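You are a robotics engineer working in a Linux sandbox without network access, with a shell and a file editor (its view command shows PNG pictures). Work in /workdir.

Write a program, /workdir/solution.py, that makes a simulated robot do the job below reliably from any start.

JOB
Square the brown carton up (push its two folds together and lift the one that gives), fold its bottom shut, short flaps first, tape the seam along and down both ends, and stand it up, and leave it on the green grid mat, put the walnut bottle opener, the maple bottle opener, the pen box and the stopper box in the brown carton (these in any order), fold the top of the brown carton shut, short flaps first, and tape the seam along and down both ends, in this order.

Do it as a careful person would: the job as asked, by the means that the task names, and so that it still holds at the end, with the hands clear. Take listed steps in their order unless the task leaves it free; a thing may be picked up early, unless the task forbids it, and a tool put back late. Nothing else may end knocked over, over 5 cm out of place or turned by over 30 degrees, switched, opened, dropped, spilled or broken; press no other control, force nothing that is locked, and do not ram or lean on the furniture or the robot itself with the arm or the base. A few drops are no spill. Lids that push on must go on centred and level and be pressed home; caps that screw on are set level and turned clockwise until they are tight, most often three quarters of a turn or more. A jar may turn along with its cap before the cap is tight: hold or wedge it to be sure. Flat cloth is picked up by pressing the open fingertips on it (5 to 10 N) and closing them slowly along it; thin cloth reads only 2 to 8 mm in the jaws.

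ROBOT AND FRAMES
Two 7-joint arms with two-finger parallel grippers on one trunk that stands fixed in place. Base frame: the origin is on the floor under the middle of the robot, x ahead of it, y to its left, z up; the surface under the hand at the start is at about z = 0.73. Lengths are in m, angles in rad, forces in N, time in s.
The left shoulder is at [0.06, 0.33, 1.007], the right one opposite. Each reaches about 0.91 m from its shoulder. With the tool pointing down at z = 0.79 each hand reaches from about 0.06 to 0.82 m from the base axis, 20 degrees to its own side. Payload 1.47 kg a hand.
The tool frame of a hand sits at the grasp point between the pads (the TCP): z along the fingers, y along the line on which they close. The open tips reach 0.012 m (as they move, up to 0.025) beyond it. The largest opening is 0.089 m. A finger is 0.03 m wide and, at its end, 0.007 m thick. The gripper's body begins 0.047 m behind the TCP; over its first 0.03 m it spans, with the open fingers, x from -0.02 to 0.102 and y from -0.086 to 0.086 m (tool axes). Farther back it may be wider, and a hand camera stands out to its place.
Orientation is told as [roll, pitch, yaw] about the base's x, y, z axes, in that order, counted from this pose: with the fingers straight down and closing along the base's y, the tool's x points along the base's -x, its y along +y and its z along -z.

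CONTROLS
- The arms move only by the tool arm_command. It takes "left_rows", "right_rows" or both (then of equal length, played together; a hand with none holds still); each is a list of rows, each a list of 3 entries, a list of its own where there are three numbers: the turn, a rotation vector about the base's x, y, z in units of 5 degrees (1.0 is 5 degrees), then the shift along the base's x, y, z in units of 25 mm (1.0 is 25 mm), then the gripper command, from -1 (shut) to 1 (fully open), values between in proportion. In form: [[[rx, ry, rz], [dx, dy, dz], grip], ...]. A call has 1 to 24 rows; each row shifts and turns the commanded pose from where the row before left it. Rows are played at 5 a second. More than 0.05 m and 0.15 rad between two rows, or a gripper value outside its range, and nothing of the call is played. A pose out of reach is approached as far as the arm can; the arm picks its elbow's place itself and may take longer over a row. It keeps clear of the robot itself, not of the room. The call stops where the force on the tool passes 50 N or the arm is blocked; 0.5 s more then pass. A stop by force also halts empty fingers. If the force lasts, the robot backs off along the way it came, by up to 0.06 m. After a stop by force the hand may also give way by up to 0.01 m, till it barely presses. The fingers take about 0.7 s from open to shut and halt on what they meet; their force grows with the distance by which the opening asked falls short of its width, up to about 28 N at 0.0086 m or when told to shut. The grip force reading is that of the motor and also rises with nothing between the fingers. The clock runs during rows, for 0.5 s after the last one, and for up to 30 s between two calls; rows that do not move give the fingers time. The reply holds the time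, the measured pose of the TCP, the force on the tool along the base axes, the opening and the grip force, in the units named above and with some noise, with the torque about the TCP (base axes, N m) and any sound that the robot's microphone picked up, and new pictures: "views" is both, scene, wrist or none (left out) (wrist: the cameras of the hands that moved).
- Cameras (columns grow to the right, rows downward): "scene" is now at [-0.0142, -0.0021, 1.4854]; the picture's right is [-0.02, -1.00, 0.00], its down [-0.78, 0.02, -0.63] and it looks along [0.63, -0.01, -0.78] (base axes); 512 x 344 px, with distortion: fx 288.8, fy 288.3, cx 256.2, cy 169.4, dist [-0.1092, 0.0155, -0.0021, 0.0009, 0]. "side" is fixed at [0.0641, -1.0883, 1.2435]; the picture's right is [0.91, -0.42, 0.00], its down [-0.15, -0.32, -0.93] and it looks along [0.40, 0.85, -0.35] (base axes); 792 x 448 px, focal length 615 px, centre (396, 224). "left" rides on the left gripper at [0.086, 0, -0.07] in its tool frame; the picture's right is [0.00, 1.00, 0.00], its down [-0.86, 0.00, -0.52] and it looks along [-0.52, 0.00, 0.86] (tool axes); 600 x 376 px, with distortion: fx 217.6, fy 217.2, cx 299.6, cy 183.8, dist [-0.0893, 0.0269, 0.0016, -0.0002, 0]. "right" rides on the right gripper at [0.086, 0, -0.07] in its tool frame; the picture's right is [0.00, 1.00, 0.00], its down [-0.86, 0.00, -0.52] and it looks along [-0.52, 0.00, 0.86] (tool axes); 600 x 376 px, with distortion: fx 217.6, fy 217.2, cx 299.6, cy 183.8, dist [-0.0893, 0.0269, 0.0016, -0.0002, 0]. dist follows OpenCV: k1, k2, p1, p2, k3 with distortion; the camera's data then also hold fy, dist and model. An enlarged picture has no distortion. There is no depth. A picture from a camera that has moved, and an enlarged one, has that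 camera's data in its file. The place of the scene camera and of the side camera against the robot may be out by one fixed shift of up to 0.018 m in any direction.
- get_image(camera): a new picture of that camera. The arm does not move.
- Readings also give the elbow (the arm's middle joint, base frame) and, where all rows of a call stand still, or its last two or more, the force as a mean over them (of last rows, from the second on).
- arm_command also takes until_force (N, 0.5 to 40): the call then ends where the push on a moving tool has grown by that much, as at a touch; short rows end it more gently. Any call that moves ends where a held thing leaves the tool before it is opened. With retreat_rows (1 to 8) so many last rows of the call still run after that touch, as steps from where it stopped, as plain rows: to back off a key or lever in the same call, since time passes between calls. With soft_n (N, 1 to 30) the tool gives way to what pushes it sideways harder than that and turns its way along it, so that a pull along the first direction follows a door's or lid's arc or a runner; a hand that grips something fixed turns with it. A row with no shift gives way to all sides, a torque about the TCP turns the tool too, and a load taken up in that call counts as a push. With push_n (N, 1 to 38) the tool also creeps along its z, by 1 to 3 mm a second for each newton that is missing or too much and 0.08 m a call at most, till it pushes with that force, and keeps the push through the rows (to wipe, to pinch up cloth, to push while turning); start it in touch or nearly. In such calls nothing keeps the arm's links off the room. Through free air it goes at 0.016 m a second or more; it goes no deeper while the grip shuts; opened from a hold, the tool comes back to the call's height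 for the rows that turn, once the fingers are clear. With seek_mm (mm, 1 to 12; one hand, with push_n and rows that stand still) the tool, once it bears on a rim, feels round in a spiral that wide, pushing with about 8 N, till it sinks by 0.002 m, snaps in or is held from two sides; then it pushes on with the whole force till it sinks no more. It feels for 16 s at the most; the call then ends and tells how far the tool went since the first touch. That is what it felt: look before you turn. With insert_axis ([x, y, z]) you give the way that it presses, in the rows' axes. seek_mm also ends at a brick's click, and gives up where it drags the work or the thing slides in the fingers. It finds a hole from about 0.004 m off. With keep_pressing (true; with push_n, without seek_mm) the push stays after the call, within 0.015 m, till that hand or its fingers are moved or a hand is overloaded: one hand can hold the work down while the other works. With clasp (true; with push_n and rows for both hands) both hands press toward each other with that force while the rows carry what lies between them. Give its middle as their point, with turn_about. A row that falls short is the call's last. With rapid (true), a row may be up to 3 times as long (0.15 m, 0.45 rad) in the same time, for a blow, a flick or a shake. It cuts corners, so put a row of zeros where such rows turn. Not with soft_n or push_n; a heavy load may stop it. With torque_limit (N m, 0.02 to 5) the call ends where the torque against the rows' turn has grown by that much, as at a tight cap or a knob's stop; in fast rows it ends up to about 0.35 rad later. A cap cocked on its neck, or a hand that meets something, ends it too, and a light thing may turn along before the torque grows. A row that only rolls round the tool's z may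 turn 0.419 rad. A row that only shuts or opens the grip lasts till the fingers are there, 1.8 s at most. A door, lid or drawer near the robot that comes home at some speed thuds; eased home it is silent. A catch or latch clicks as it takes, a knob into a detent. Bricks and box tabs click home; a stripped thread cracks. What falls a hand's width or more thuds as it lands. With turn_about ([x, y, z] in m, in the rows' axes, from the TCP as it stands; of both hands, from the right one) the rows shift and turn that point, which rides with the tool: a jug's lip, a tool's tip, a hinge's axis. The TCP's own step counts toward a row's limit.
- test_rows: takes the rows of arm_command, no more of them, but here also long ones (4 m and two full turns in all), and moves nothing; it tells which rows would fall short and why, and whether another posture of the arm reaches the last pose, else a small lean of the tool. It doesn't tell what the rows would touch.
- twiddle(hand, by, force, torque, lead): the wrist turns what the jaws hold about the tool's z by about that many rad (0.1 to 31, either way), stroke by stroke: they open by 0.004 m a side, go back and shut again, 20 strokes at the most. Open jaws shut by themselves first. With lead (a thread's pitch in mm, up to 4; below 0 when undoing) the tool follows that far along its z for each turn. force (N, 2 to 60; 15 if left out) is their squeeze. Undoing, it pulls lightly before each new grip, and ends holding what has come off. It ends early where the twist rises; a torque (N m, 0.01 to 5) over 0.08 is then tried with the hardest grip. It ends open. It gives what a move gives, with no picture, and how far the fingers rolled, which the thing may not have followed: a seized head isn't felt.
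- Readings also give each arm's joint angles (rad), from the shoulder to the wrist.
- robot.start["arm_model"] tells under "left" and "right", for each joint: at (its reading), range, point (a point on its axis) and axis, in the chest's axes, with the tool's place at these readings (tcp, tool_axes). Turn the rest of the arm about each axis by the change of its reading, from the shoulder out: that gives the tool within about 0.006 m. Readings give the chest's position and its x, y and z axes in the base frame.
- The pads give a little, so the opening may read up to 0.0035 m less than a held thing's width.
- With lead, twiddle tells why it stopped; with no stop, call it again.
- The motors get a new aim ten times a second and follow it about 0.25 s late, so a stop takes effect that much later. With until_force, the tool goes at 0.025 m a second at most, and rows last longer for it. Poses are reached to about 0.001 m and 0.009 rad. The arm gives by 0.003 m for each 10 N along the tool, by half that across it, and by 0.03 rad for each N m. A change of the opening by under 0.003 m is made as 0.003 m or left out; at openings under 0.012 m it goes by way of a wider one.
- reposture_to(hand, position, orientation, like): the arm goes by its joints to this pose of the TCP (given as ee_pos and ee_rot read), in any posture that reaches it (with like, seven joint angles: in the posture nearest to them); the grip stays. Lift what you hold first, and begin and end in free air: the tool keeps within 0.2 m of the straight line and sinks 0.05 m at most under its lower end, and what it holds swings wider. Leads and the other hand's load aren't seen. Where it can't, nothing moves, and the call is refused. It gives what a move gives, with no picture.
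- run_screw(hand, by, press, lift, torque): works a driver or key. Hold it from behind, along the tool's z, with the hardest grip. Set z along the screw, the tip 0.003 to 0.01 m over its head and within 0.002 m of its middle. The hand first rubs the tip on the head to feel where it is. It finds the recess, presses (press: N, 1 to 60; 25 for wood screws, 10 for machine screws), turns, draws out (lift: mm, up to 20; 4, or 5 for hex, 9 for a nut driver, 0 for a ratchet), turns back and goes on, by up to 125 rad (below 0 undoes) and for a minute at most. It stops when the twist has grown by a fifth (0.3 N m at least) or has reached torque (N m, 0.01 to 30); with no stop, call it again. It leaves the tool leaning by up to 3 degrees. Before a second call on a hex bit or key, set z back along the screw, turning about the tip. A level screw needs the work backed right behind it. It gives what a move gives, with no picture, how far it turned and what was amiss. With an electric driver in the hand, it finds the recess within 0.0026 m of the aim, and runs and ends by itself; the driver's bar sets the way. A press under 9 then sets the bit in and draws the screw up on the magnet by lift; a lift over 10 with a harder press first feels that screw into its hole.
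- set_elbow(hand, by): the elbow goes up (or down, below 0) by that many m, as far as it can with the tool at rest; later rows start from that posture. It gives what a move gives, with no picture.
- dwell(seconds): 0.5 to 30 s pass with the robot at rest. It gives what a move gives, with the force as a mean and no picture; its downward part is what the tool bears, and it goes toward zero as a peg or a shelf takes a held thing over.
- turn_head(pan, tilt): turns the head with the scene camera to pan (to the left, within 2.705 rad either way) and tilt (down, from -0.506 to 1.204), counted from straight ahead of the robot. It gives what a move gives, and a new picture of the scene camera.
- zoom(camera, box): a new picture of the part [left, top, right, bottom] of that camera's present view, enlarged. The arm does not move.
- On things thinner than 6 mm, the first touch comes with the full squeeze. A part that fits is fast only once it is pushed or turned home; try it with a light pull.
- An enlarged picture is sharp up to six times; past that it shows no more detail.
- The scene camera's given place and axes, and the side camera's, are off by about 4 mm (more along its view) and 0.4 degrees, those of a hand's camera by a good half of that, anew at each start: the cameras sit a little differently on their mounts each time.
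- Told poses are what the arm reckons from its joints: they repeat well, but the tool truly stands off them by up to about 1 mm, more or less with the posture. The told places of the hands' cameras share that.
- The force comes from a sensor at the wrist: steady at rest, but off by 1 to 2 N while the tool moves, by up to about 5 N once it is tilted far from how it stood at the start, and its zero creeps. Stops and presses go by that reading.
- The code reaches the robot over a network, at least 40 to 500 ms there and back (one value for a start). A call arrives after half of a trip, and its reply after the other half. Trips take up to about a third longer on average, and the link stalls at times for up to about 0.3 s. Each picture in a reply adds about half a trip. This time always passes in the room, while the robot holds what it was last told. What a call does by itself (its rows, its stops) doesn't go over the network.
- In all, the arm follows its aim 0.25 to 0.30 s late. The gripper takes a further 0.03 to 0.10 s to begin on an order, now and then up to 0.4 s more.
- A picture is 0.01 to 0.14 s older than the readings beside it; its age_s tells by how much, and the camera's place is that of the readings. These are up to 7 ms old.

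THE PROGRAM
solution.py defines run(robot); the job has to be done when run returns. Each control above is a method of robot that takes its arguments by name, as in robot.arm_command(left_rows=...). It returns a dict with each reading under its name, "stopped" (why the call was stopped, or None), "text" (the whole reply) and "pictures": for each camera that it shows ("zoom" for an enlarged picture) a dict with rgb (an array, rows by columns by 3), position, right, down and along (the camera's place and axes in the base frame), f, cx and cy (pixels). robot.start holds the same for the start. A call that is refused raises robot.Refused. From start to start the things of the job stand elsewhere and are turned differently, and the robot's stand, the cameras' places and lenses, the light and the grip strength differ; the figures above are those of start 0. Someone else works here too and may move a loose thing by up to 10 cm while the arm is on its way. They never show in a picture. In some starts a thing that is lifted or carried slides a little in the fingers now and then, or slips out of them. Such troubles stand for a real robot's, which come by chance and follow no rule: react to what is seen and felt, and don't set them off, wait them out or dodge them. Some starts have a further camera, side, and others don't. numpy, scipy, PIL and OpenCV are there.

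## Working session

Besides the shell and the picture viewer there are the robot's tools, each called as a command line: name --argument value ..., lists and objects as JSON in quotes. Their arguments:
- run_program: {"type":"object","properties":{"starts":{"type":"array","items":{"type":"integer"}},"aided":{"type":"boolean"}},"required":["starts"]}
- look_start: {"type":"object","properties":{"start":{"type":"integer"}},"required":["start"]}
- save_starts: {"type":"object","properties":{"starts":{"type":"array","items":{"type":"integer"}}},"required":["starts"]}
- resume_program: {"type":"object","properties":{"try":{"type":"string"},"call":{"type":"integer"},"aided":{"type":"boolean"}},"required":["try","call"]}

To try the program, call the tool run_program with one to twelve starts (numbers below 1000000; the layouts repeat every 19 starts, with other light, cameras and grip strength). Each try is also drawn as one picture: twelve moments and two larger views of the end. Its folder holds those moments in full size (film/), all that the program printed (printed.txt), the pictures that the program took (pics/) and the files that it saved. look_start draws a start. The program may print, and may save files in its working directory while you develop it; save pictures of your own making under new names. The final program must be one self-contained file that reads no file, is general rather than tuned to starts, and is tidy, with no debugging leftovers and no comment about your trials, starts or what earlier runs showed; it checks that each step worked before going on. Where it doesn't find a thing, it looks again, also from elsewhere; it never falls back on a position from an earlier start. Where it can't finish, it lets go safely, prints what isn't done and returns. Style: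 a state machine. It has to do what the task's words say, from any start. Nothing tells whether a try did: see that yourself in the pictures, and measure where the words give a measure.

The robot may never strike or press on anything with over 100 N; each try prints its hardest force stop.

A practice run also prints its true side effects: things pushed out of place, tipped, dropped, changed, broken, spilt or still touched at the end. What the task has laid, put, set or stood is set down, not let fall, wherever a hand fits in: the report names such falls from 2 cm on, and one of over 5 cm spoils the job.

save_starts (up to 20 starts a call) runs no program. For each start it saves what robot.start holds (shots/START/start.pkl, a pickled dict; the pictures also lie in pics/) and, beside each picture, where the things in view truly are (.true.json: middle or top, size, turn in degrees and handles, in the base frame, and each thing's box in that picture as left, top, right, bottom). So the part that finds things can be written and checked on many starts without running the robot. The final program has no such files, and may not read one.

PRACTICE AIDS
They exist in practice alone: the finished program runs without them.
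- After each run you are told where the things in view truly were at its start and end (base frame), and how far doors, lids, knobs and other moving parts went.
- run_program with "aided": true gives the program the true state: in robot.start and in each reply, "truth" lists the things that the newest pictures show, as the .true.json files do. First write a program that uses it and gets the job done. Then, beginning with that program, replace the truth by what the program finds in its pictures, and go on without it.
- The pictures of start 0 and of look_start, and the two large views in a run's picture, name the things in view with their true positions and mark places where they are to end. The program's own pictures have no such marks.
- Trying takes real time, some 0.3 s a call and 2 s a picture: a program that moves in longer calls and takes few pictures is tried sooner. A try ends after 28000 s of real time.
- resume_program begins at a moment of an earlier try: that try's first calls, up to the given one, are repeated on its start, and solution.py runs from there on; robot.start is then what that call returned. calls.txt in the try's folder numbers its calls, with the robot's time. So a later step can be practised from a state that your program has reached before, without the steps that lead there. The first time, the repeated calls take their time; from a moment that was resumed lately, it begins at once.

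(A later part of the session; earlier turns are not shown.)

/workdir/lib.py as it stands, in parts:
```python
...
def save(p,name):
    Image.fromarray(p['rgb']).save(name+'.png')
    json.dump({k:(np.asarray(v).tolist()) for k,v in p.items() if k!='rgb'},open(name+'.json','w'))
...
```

View /workdir/tmp/e113a.png

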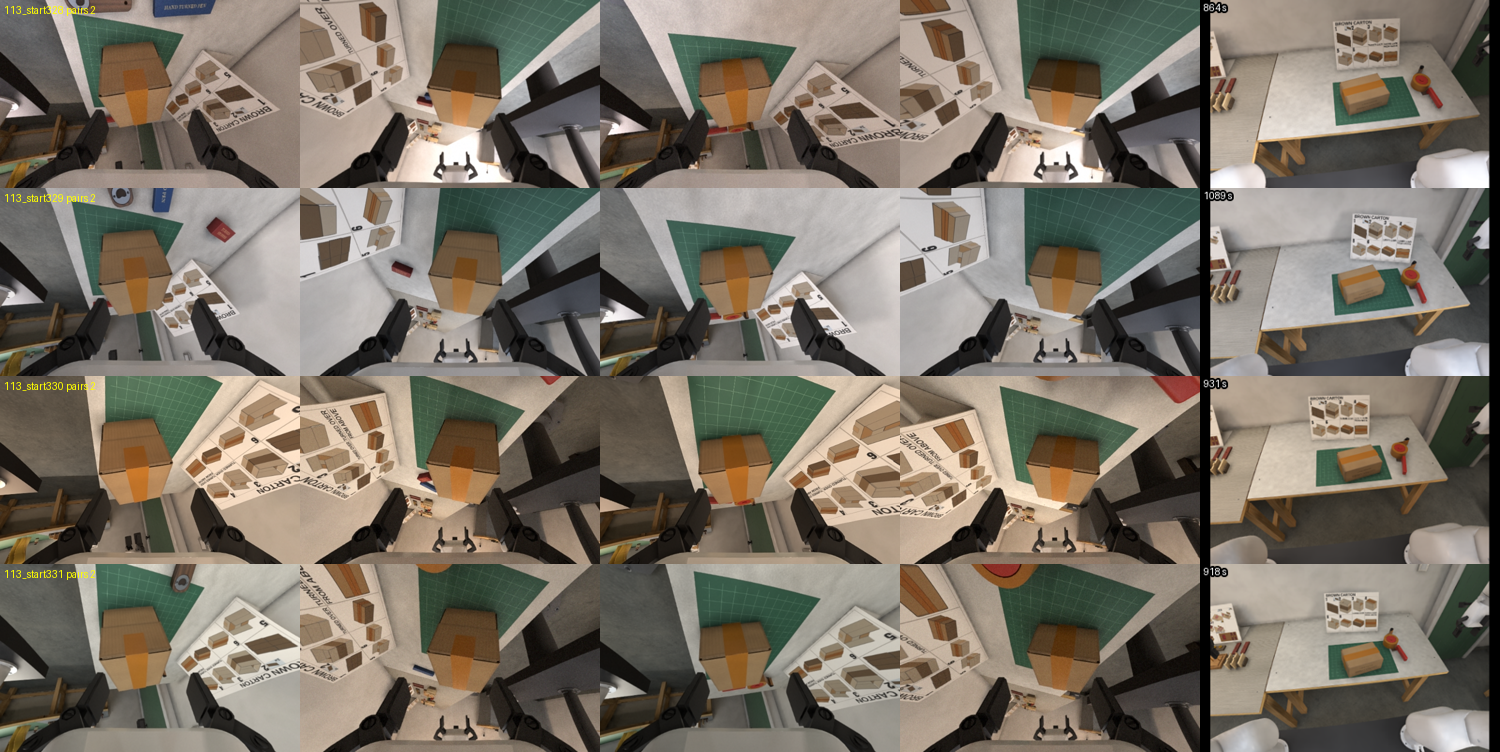

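View /workdir/tmp/e113b.png

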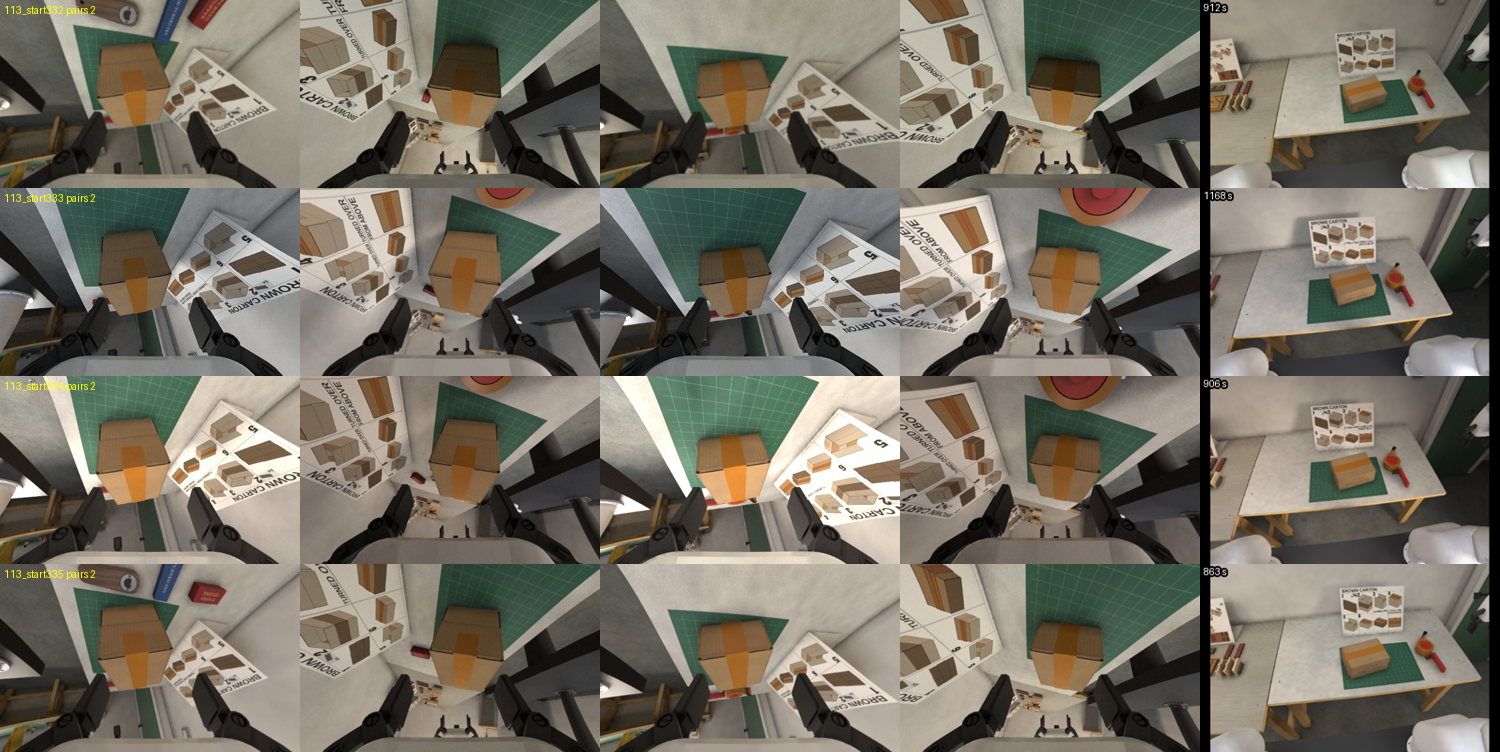

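View /workdir/tmp/e113c.png

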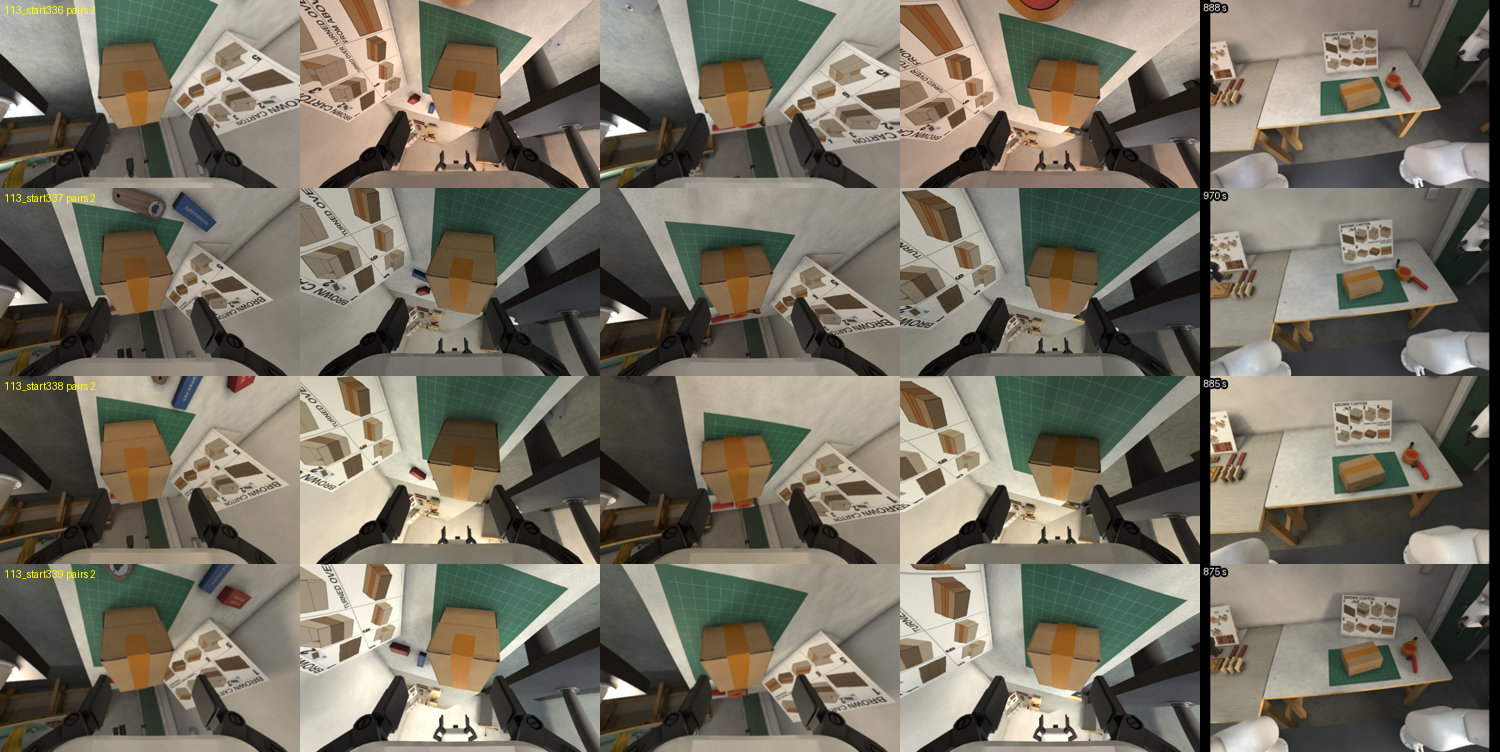

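```bash
cd /workdir && ls runs/113_start334 && cat tools/ends.py && ls runs/113_start334/pics | tail -60 && tail -60 runs/113_start334/printed.txt
```

```text
calls.txt
film
film.png
pics
printed.txt
solution.py
import sys,glob,os,re
from PIL import Image, ImageDraw
out=sys.argv[1]; runs=sys.argv[2:]
W,H=300,188
M=Image.new('RGB',(W*5,H*len(runs)))
for r,d in enumerate(runs):
    pics=sorted(glob.glob(d+'/pics/*.png'),key=lambda p:int(os.path.basename(p).split('_')[0]))
    names=[os.path.basename(p)[:-4].split('_') for p in pics]
    # check_tape: zoom, left, right in turn
    pairs=[(pics[i],pics[i+1]) for i in range(3,len(pics)-1) if names[i][1]=='left' and names[i+1][1]=='right' and int(names[i][0])>100 and int(names[i+1][0])-int(names[i][0])<6]
    sel=[*pairs[0],*pairs[-1]] if pairs else []
    for c,p in enumerate(sel): M.paste(Image.open(p).convert('RGB').resize((W,H)),(c*W,r*H))
    f=Image.open(d+'/film.png').convert('RGB'); M.paste(f.crop((960,400,1280,600)).resize((W,H)),(4*W,r*H))
    ImageDraw.Draw(M).text((4,r*H+4),os.path.basename(d)+' pairs %d'%len(pairs),fill=(255,255,0))
M.save(out)
212_left.json
212_left.png
215_zoom.json
215_zoom.png
218_left.json
218_left.png
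224_zoom.json
224_zoom.png
235_zoom.json
235_zoom.png
238_left.json
238_left.png
242_left.json
242_left.png
249_zoom.json
249_zoom.png
260_zoom.json
260_zoom.png
263_left.json
263_left.png
267_left.json
267_left.png
269_left.json
269_left.png
270_zoom.json
270_zoom.png
276_zoom.json
276_zoom.png
287_zoom.json
287_zoom.png
289_left.json
289_left.png
294_left.json
294_left.png
300_zoom.json
300_zoom.png
311_zoom.json
311_zoom.png
313_left.json
313_left.png
316_zoom.json
316_zoom.png
335_zoom.json
335_zoom.png
342_right.json
342_right.png
346_right.json
346_right.png
352_right.json
352_right.png
355_right.json
355_right.png
410_right.json
410_right.png
412_zoom.json
412_zoom.png
415_left.json
415_left.png
418_right.json
418_right.png
The job is done.
```

```bash
cd /workdir && python3 - <<'E'
from PIL import Image
d='runs/113_start334/pics/'
names=['212_left','242_left','269_left','294_left','313_left','316_zoom']
M=Image.new('RGB',(600*3,376*2))
for i,n in enumerate(names):
    M.paste(Image.open(d+n+'.png').convert('RGB').resize((600,376)),((i%3)*600,(i//3)*376))
M.save('tmp/p334.png')
E
cat runs/113_start334/printed.txt | head -30; cmp runs/113_start334/solution.py solution.py && echo same_as_run
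```

```text
The job is done.
same_as_run
```

View /workdir/tmp/p334.png

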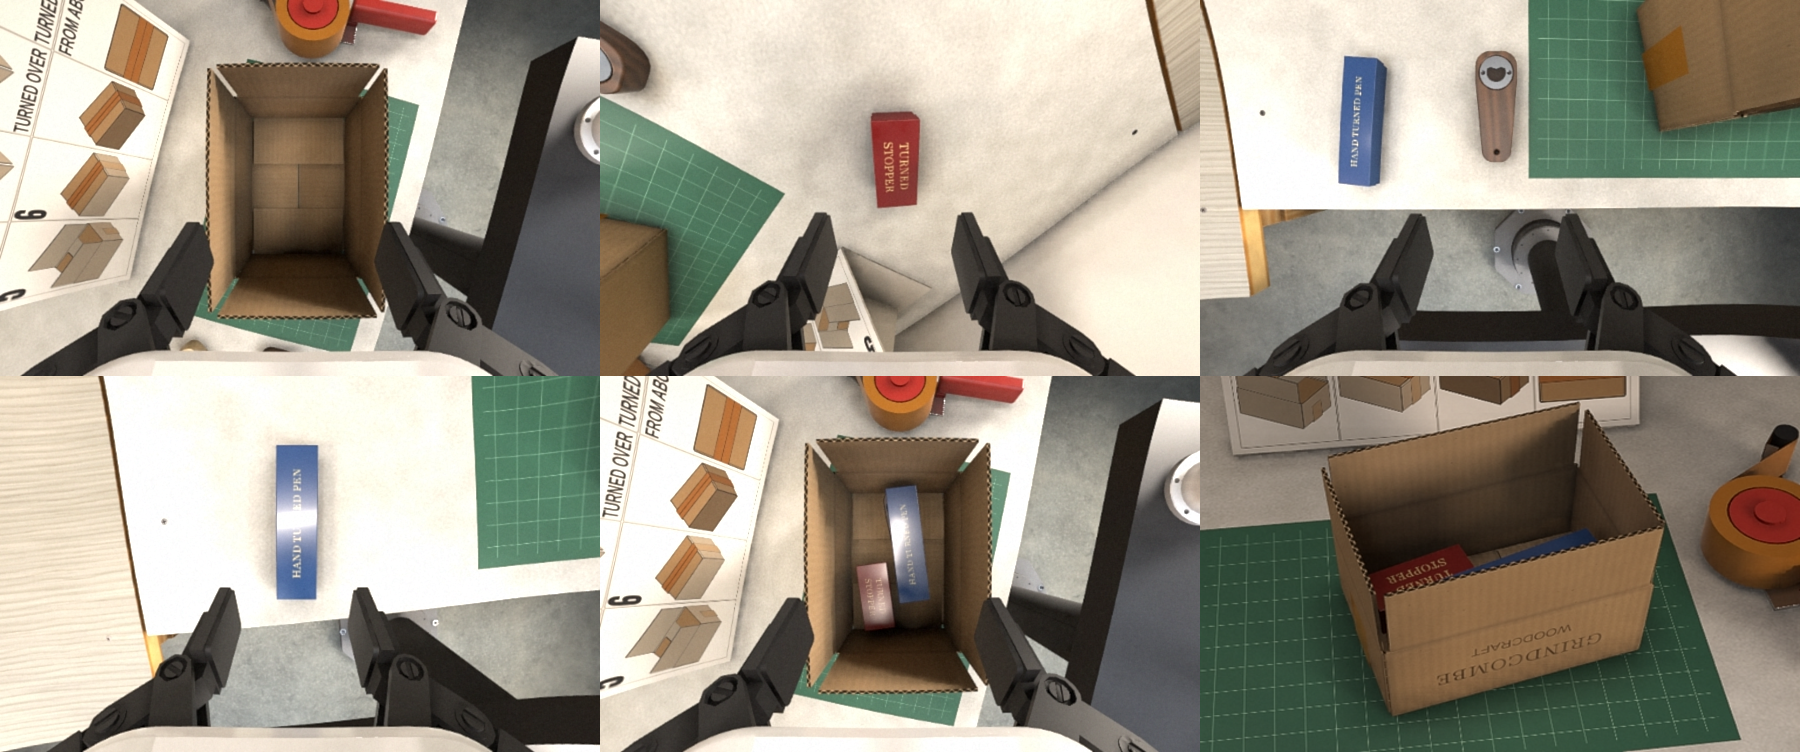

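View /workdir/runs/113_start334/film.png

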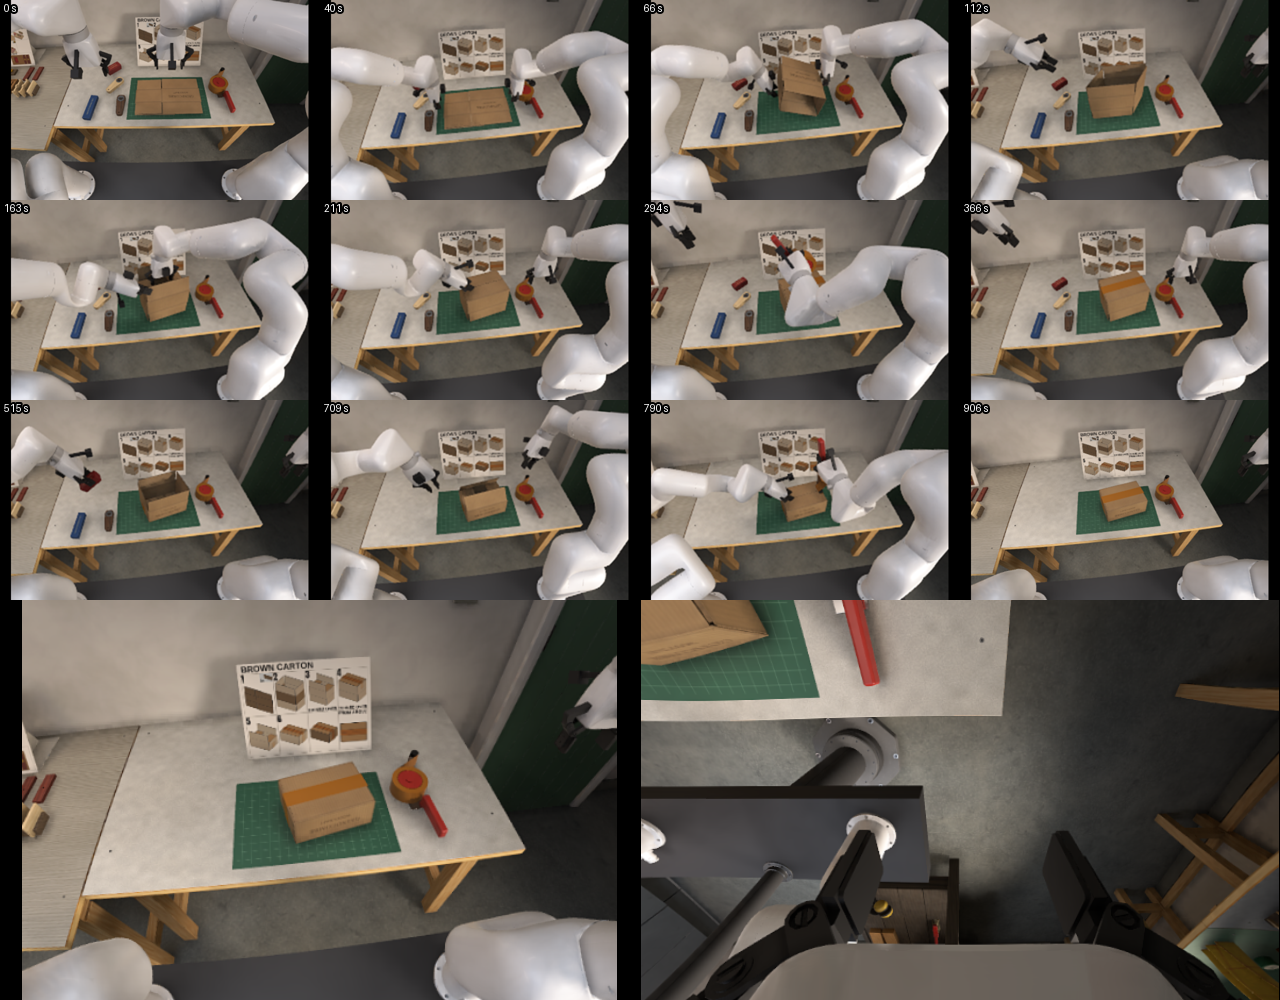

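View /workdir/runs/113_start333/film.png

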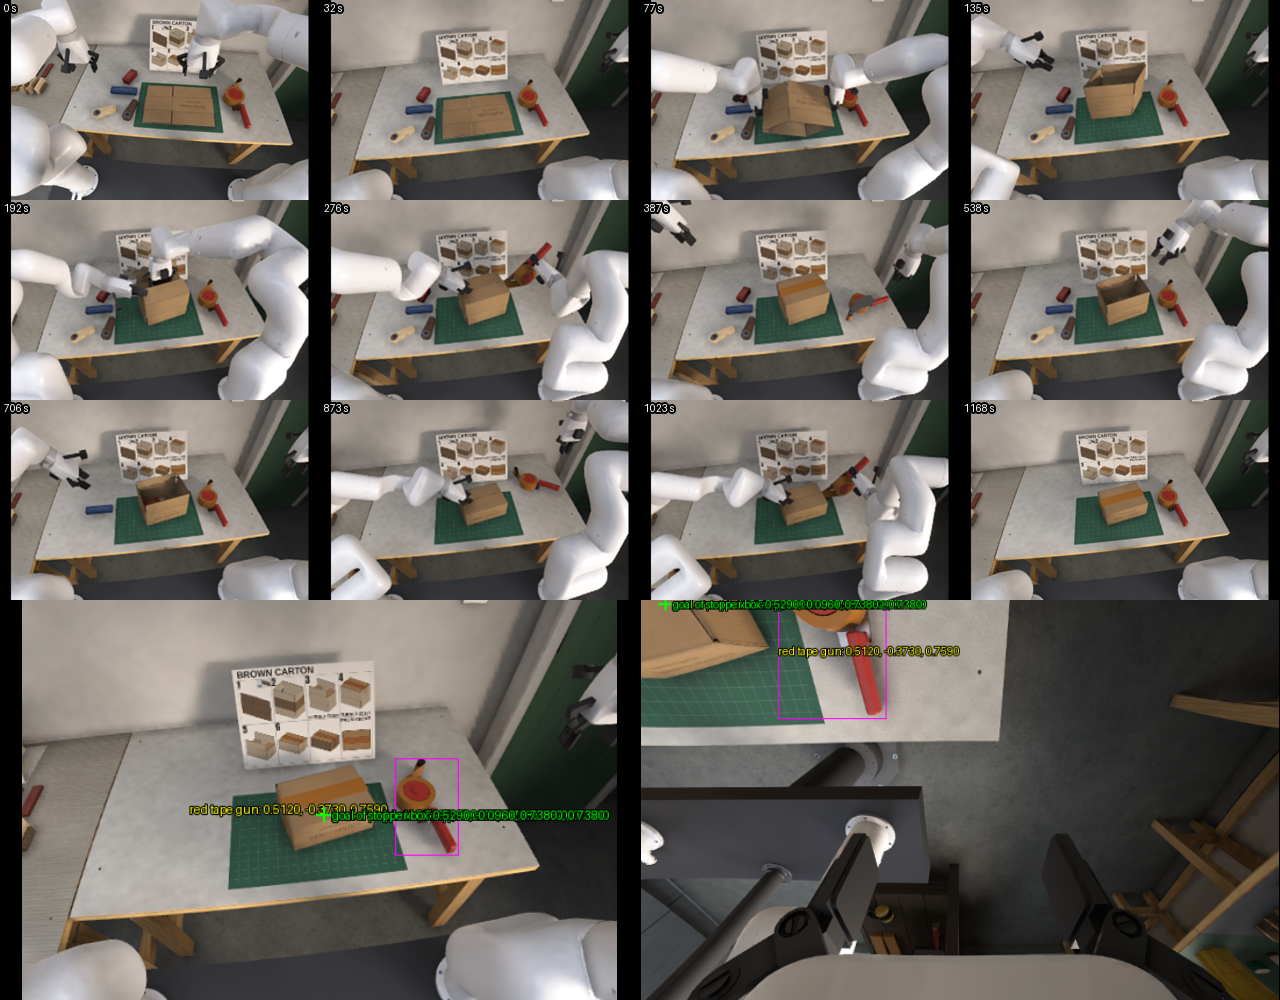

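```bash
cd /workdir && python3 -m py_compile solution.py && wc -l solution.py && grep -nE "open\(|pickle|imwrite|\.save\(|np\.load|truth|TODO|debug|start ?[0-9]{1,3}\b" solution.py | head; for d in runs/113_start3*; do echo "== $d"; cat $d/printed.txt; done
```

```text
1943 solution.py
== runs/113_start328
The job is done.
== runs/113_start329
first_end: the tape gun has turned in the fingers
first_end: the tape gun slipped out of the right hand
flip_gun: the tape gun slipped out of the right hand
The job is done.
== runs/113_start330
The job is done.
== runs/113_start331
The job is done.
== runs/113_start332
stow: the walnut bottle opener slipped out of the left hand
The job is done.
== runs/113_start333
leave_seam: the tape gun slipped out of the right hand
lift_gun: the tape gun slipped out of the right hand
lift_gun: the tape gun has turned in the fingers
The job is done.
== runs/113_start334
The job is done.
== runs/113_start335
The job is done.
== runs/113_start336
The job is done.
== runs/113_start337
lift_gun: the tape gun slipped out of the right hand
The job is done.
== runs/113_start338
The job is done.
== runs/113_start339
The job is done.
```

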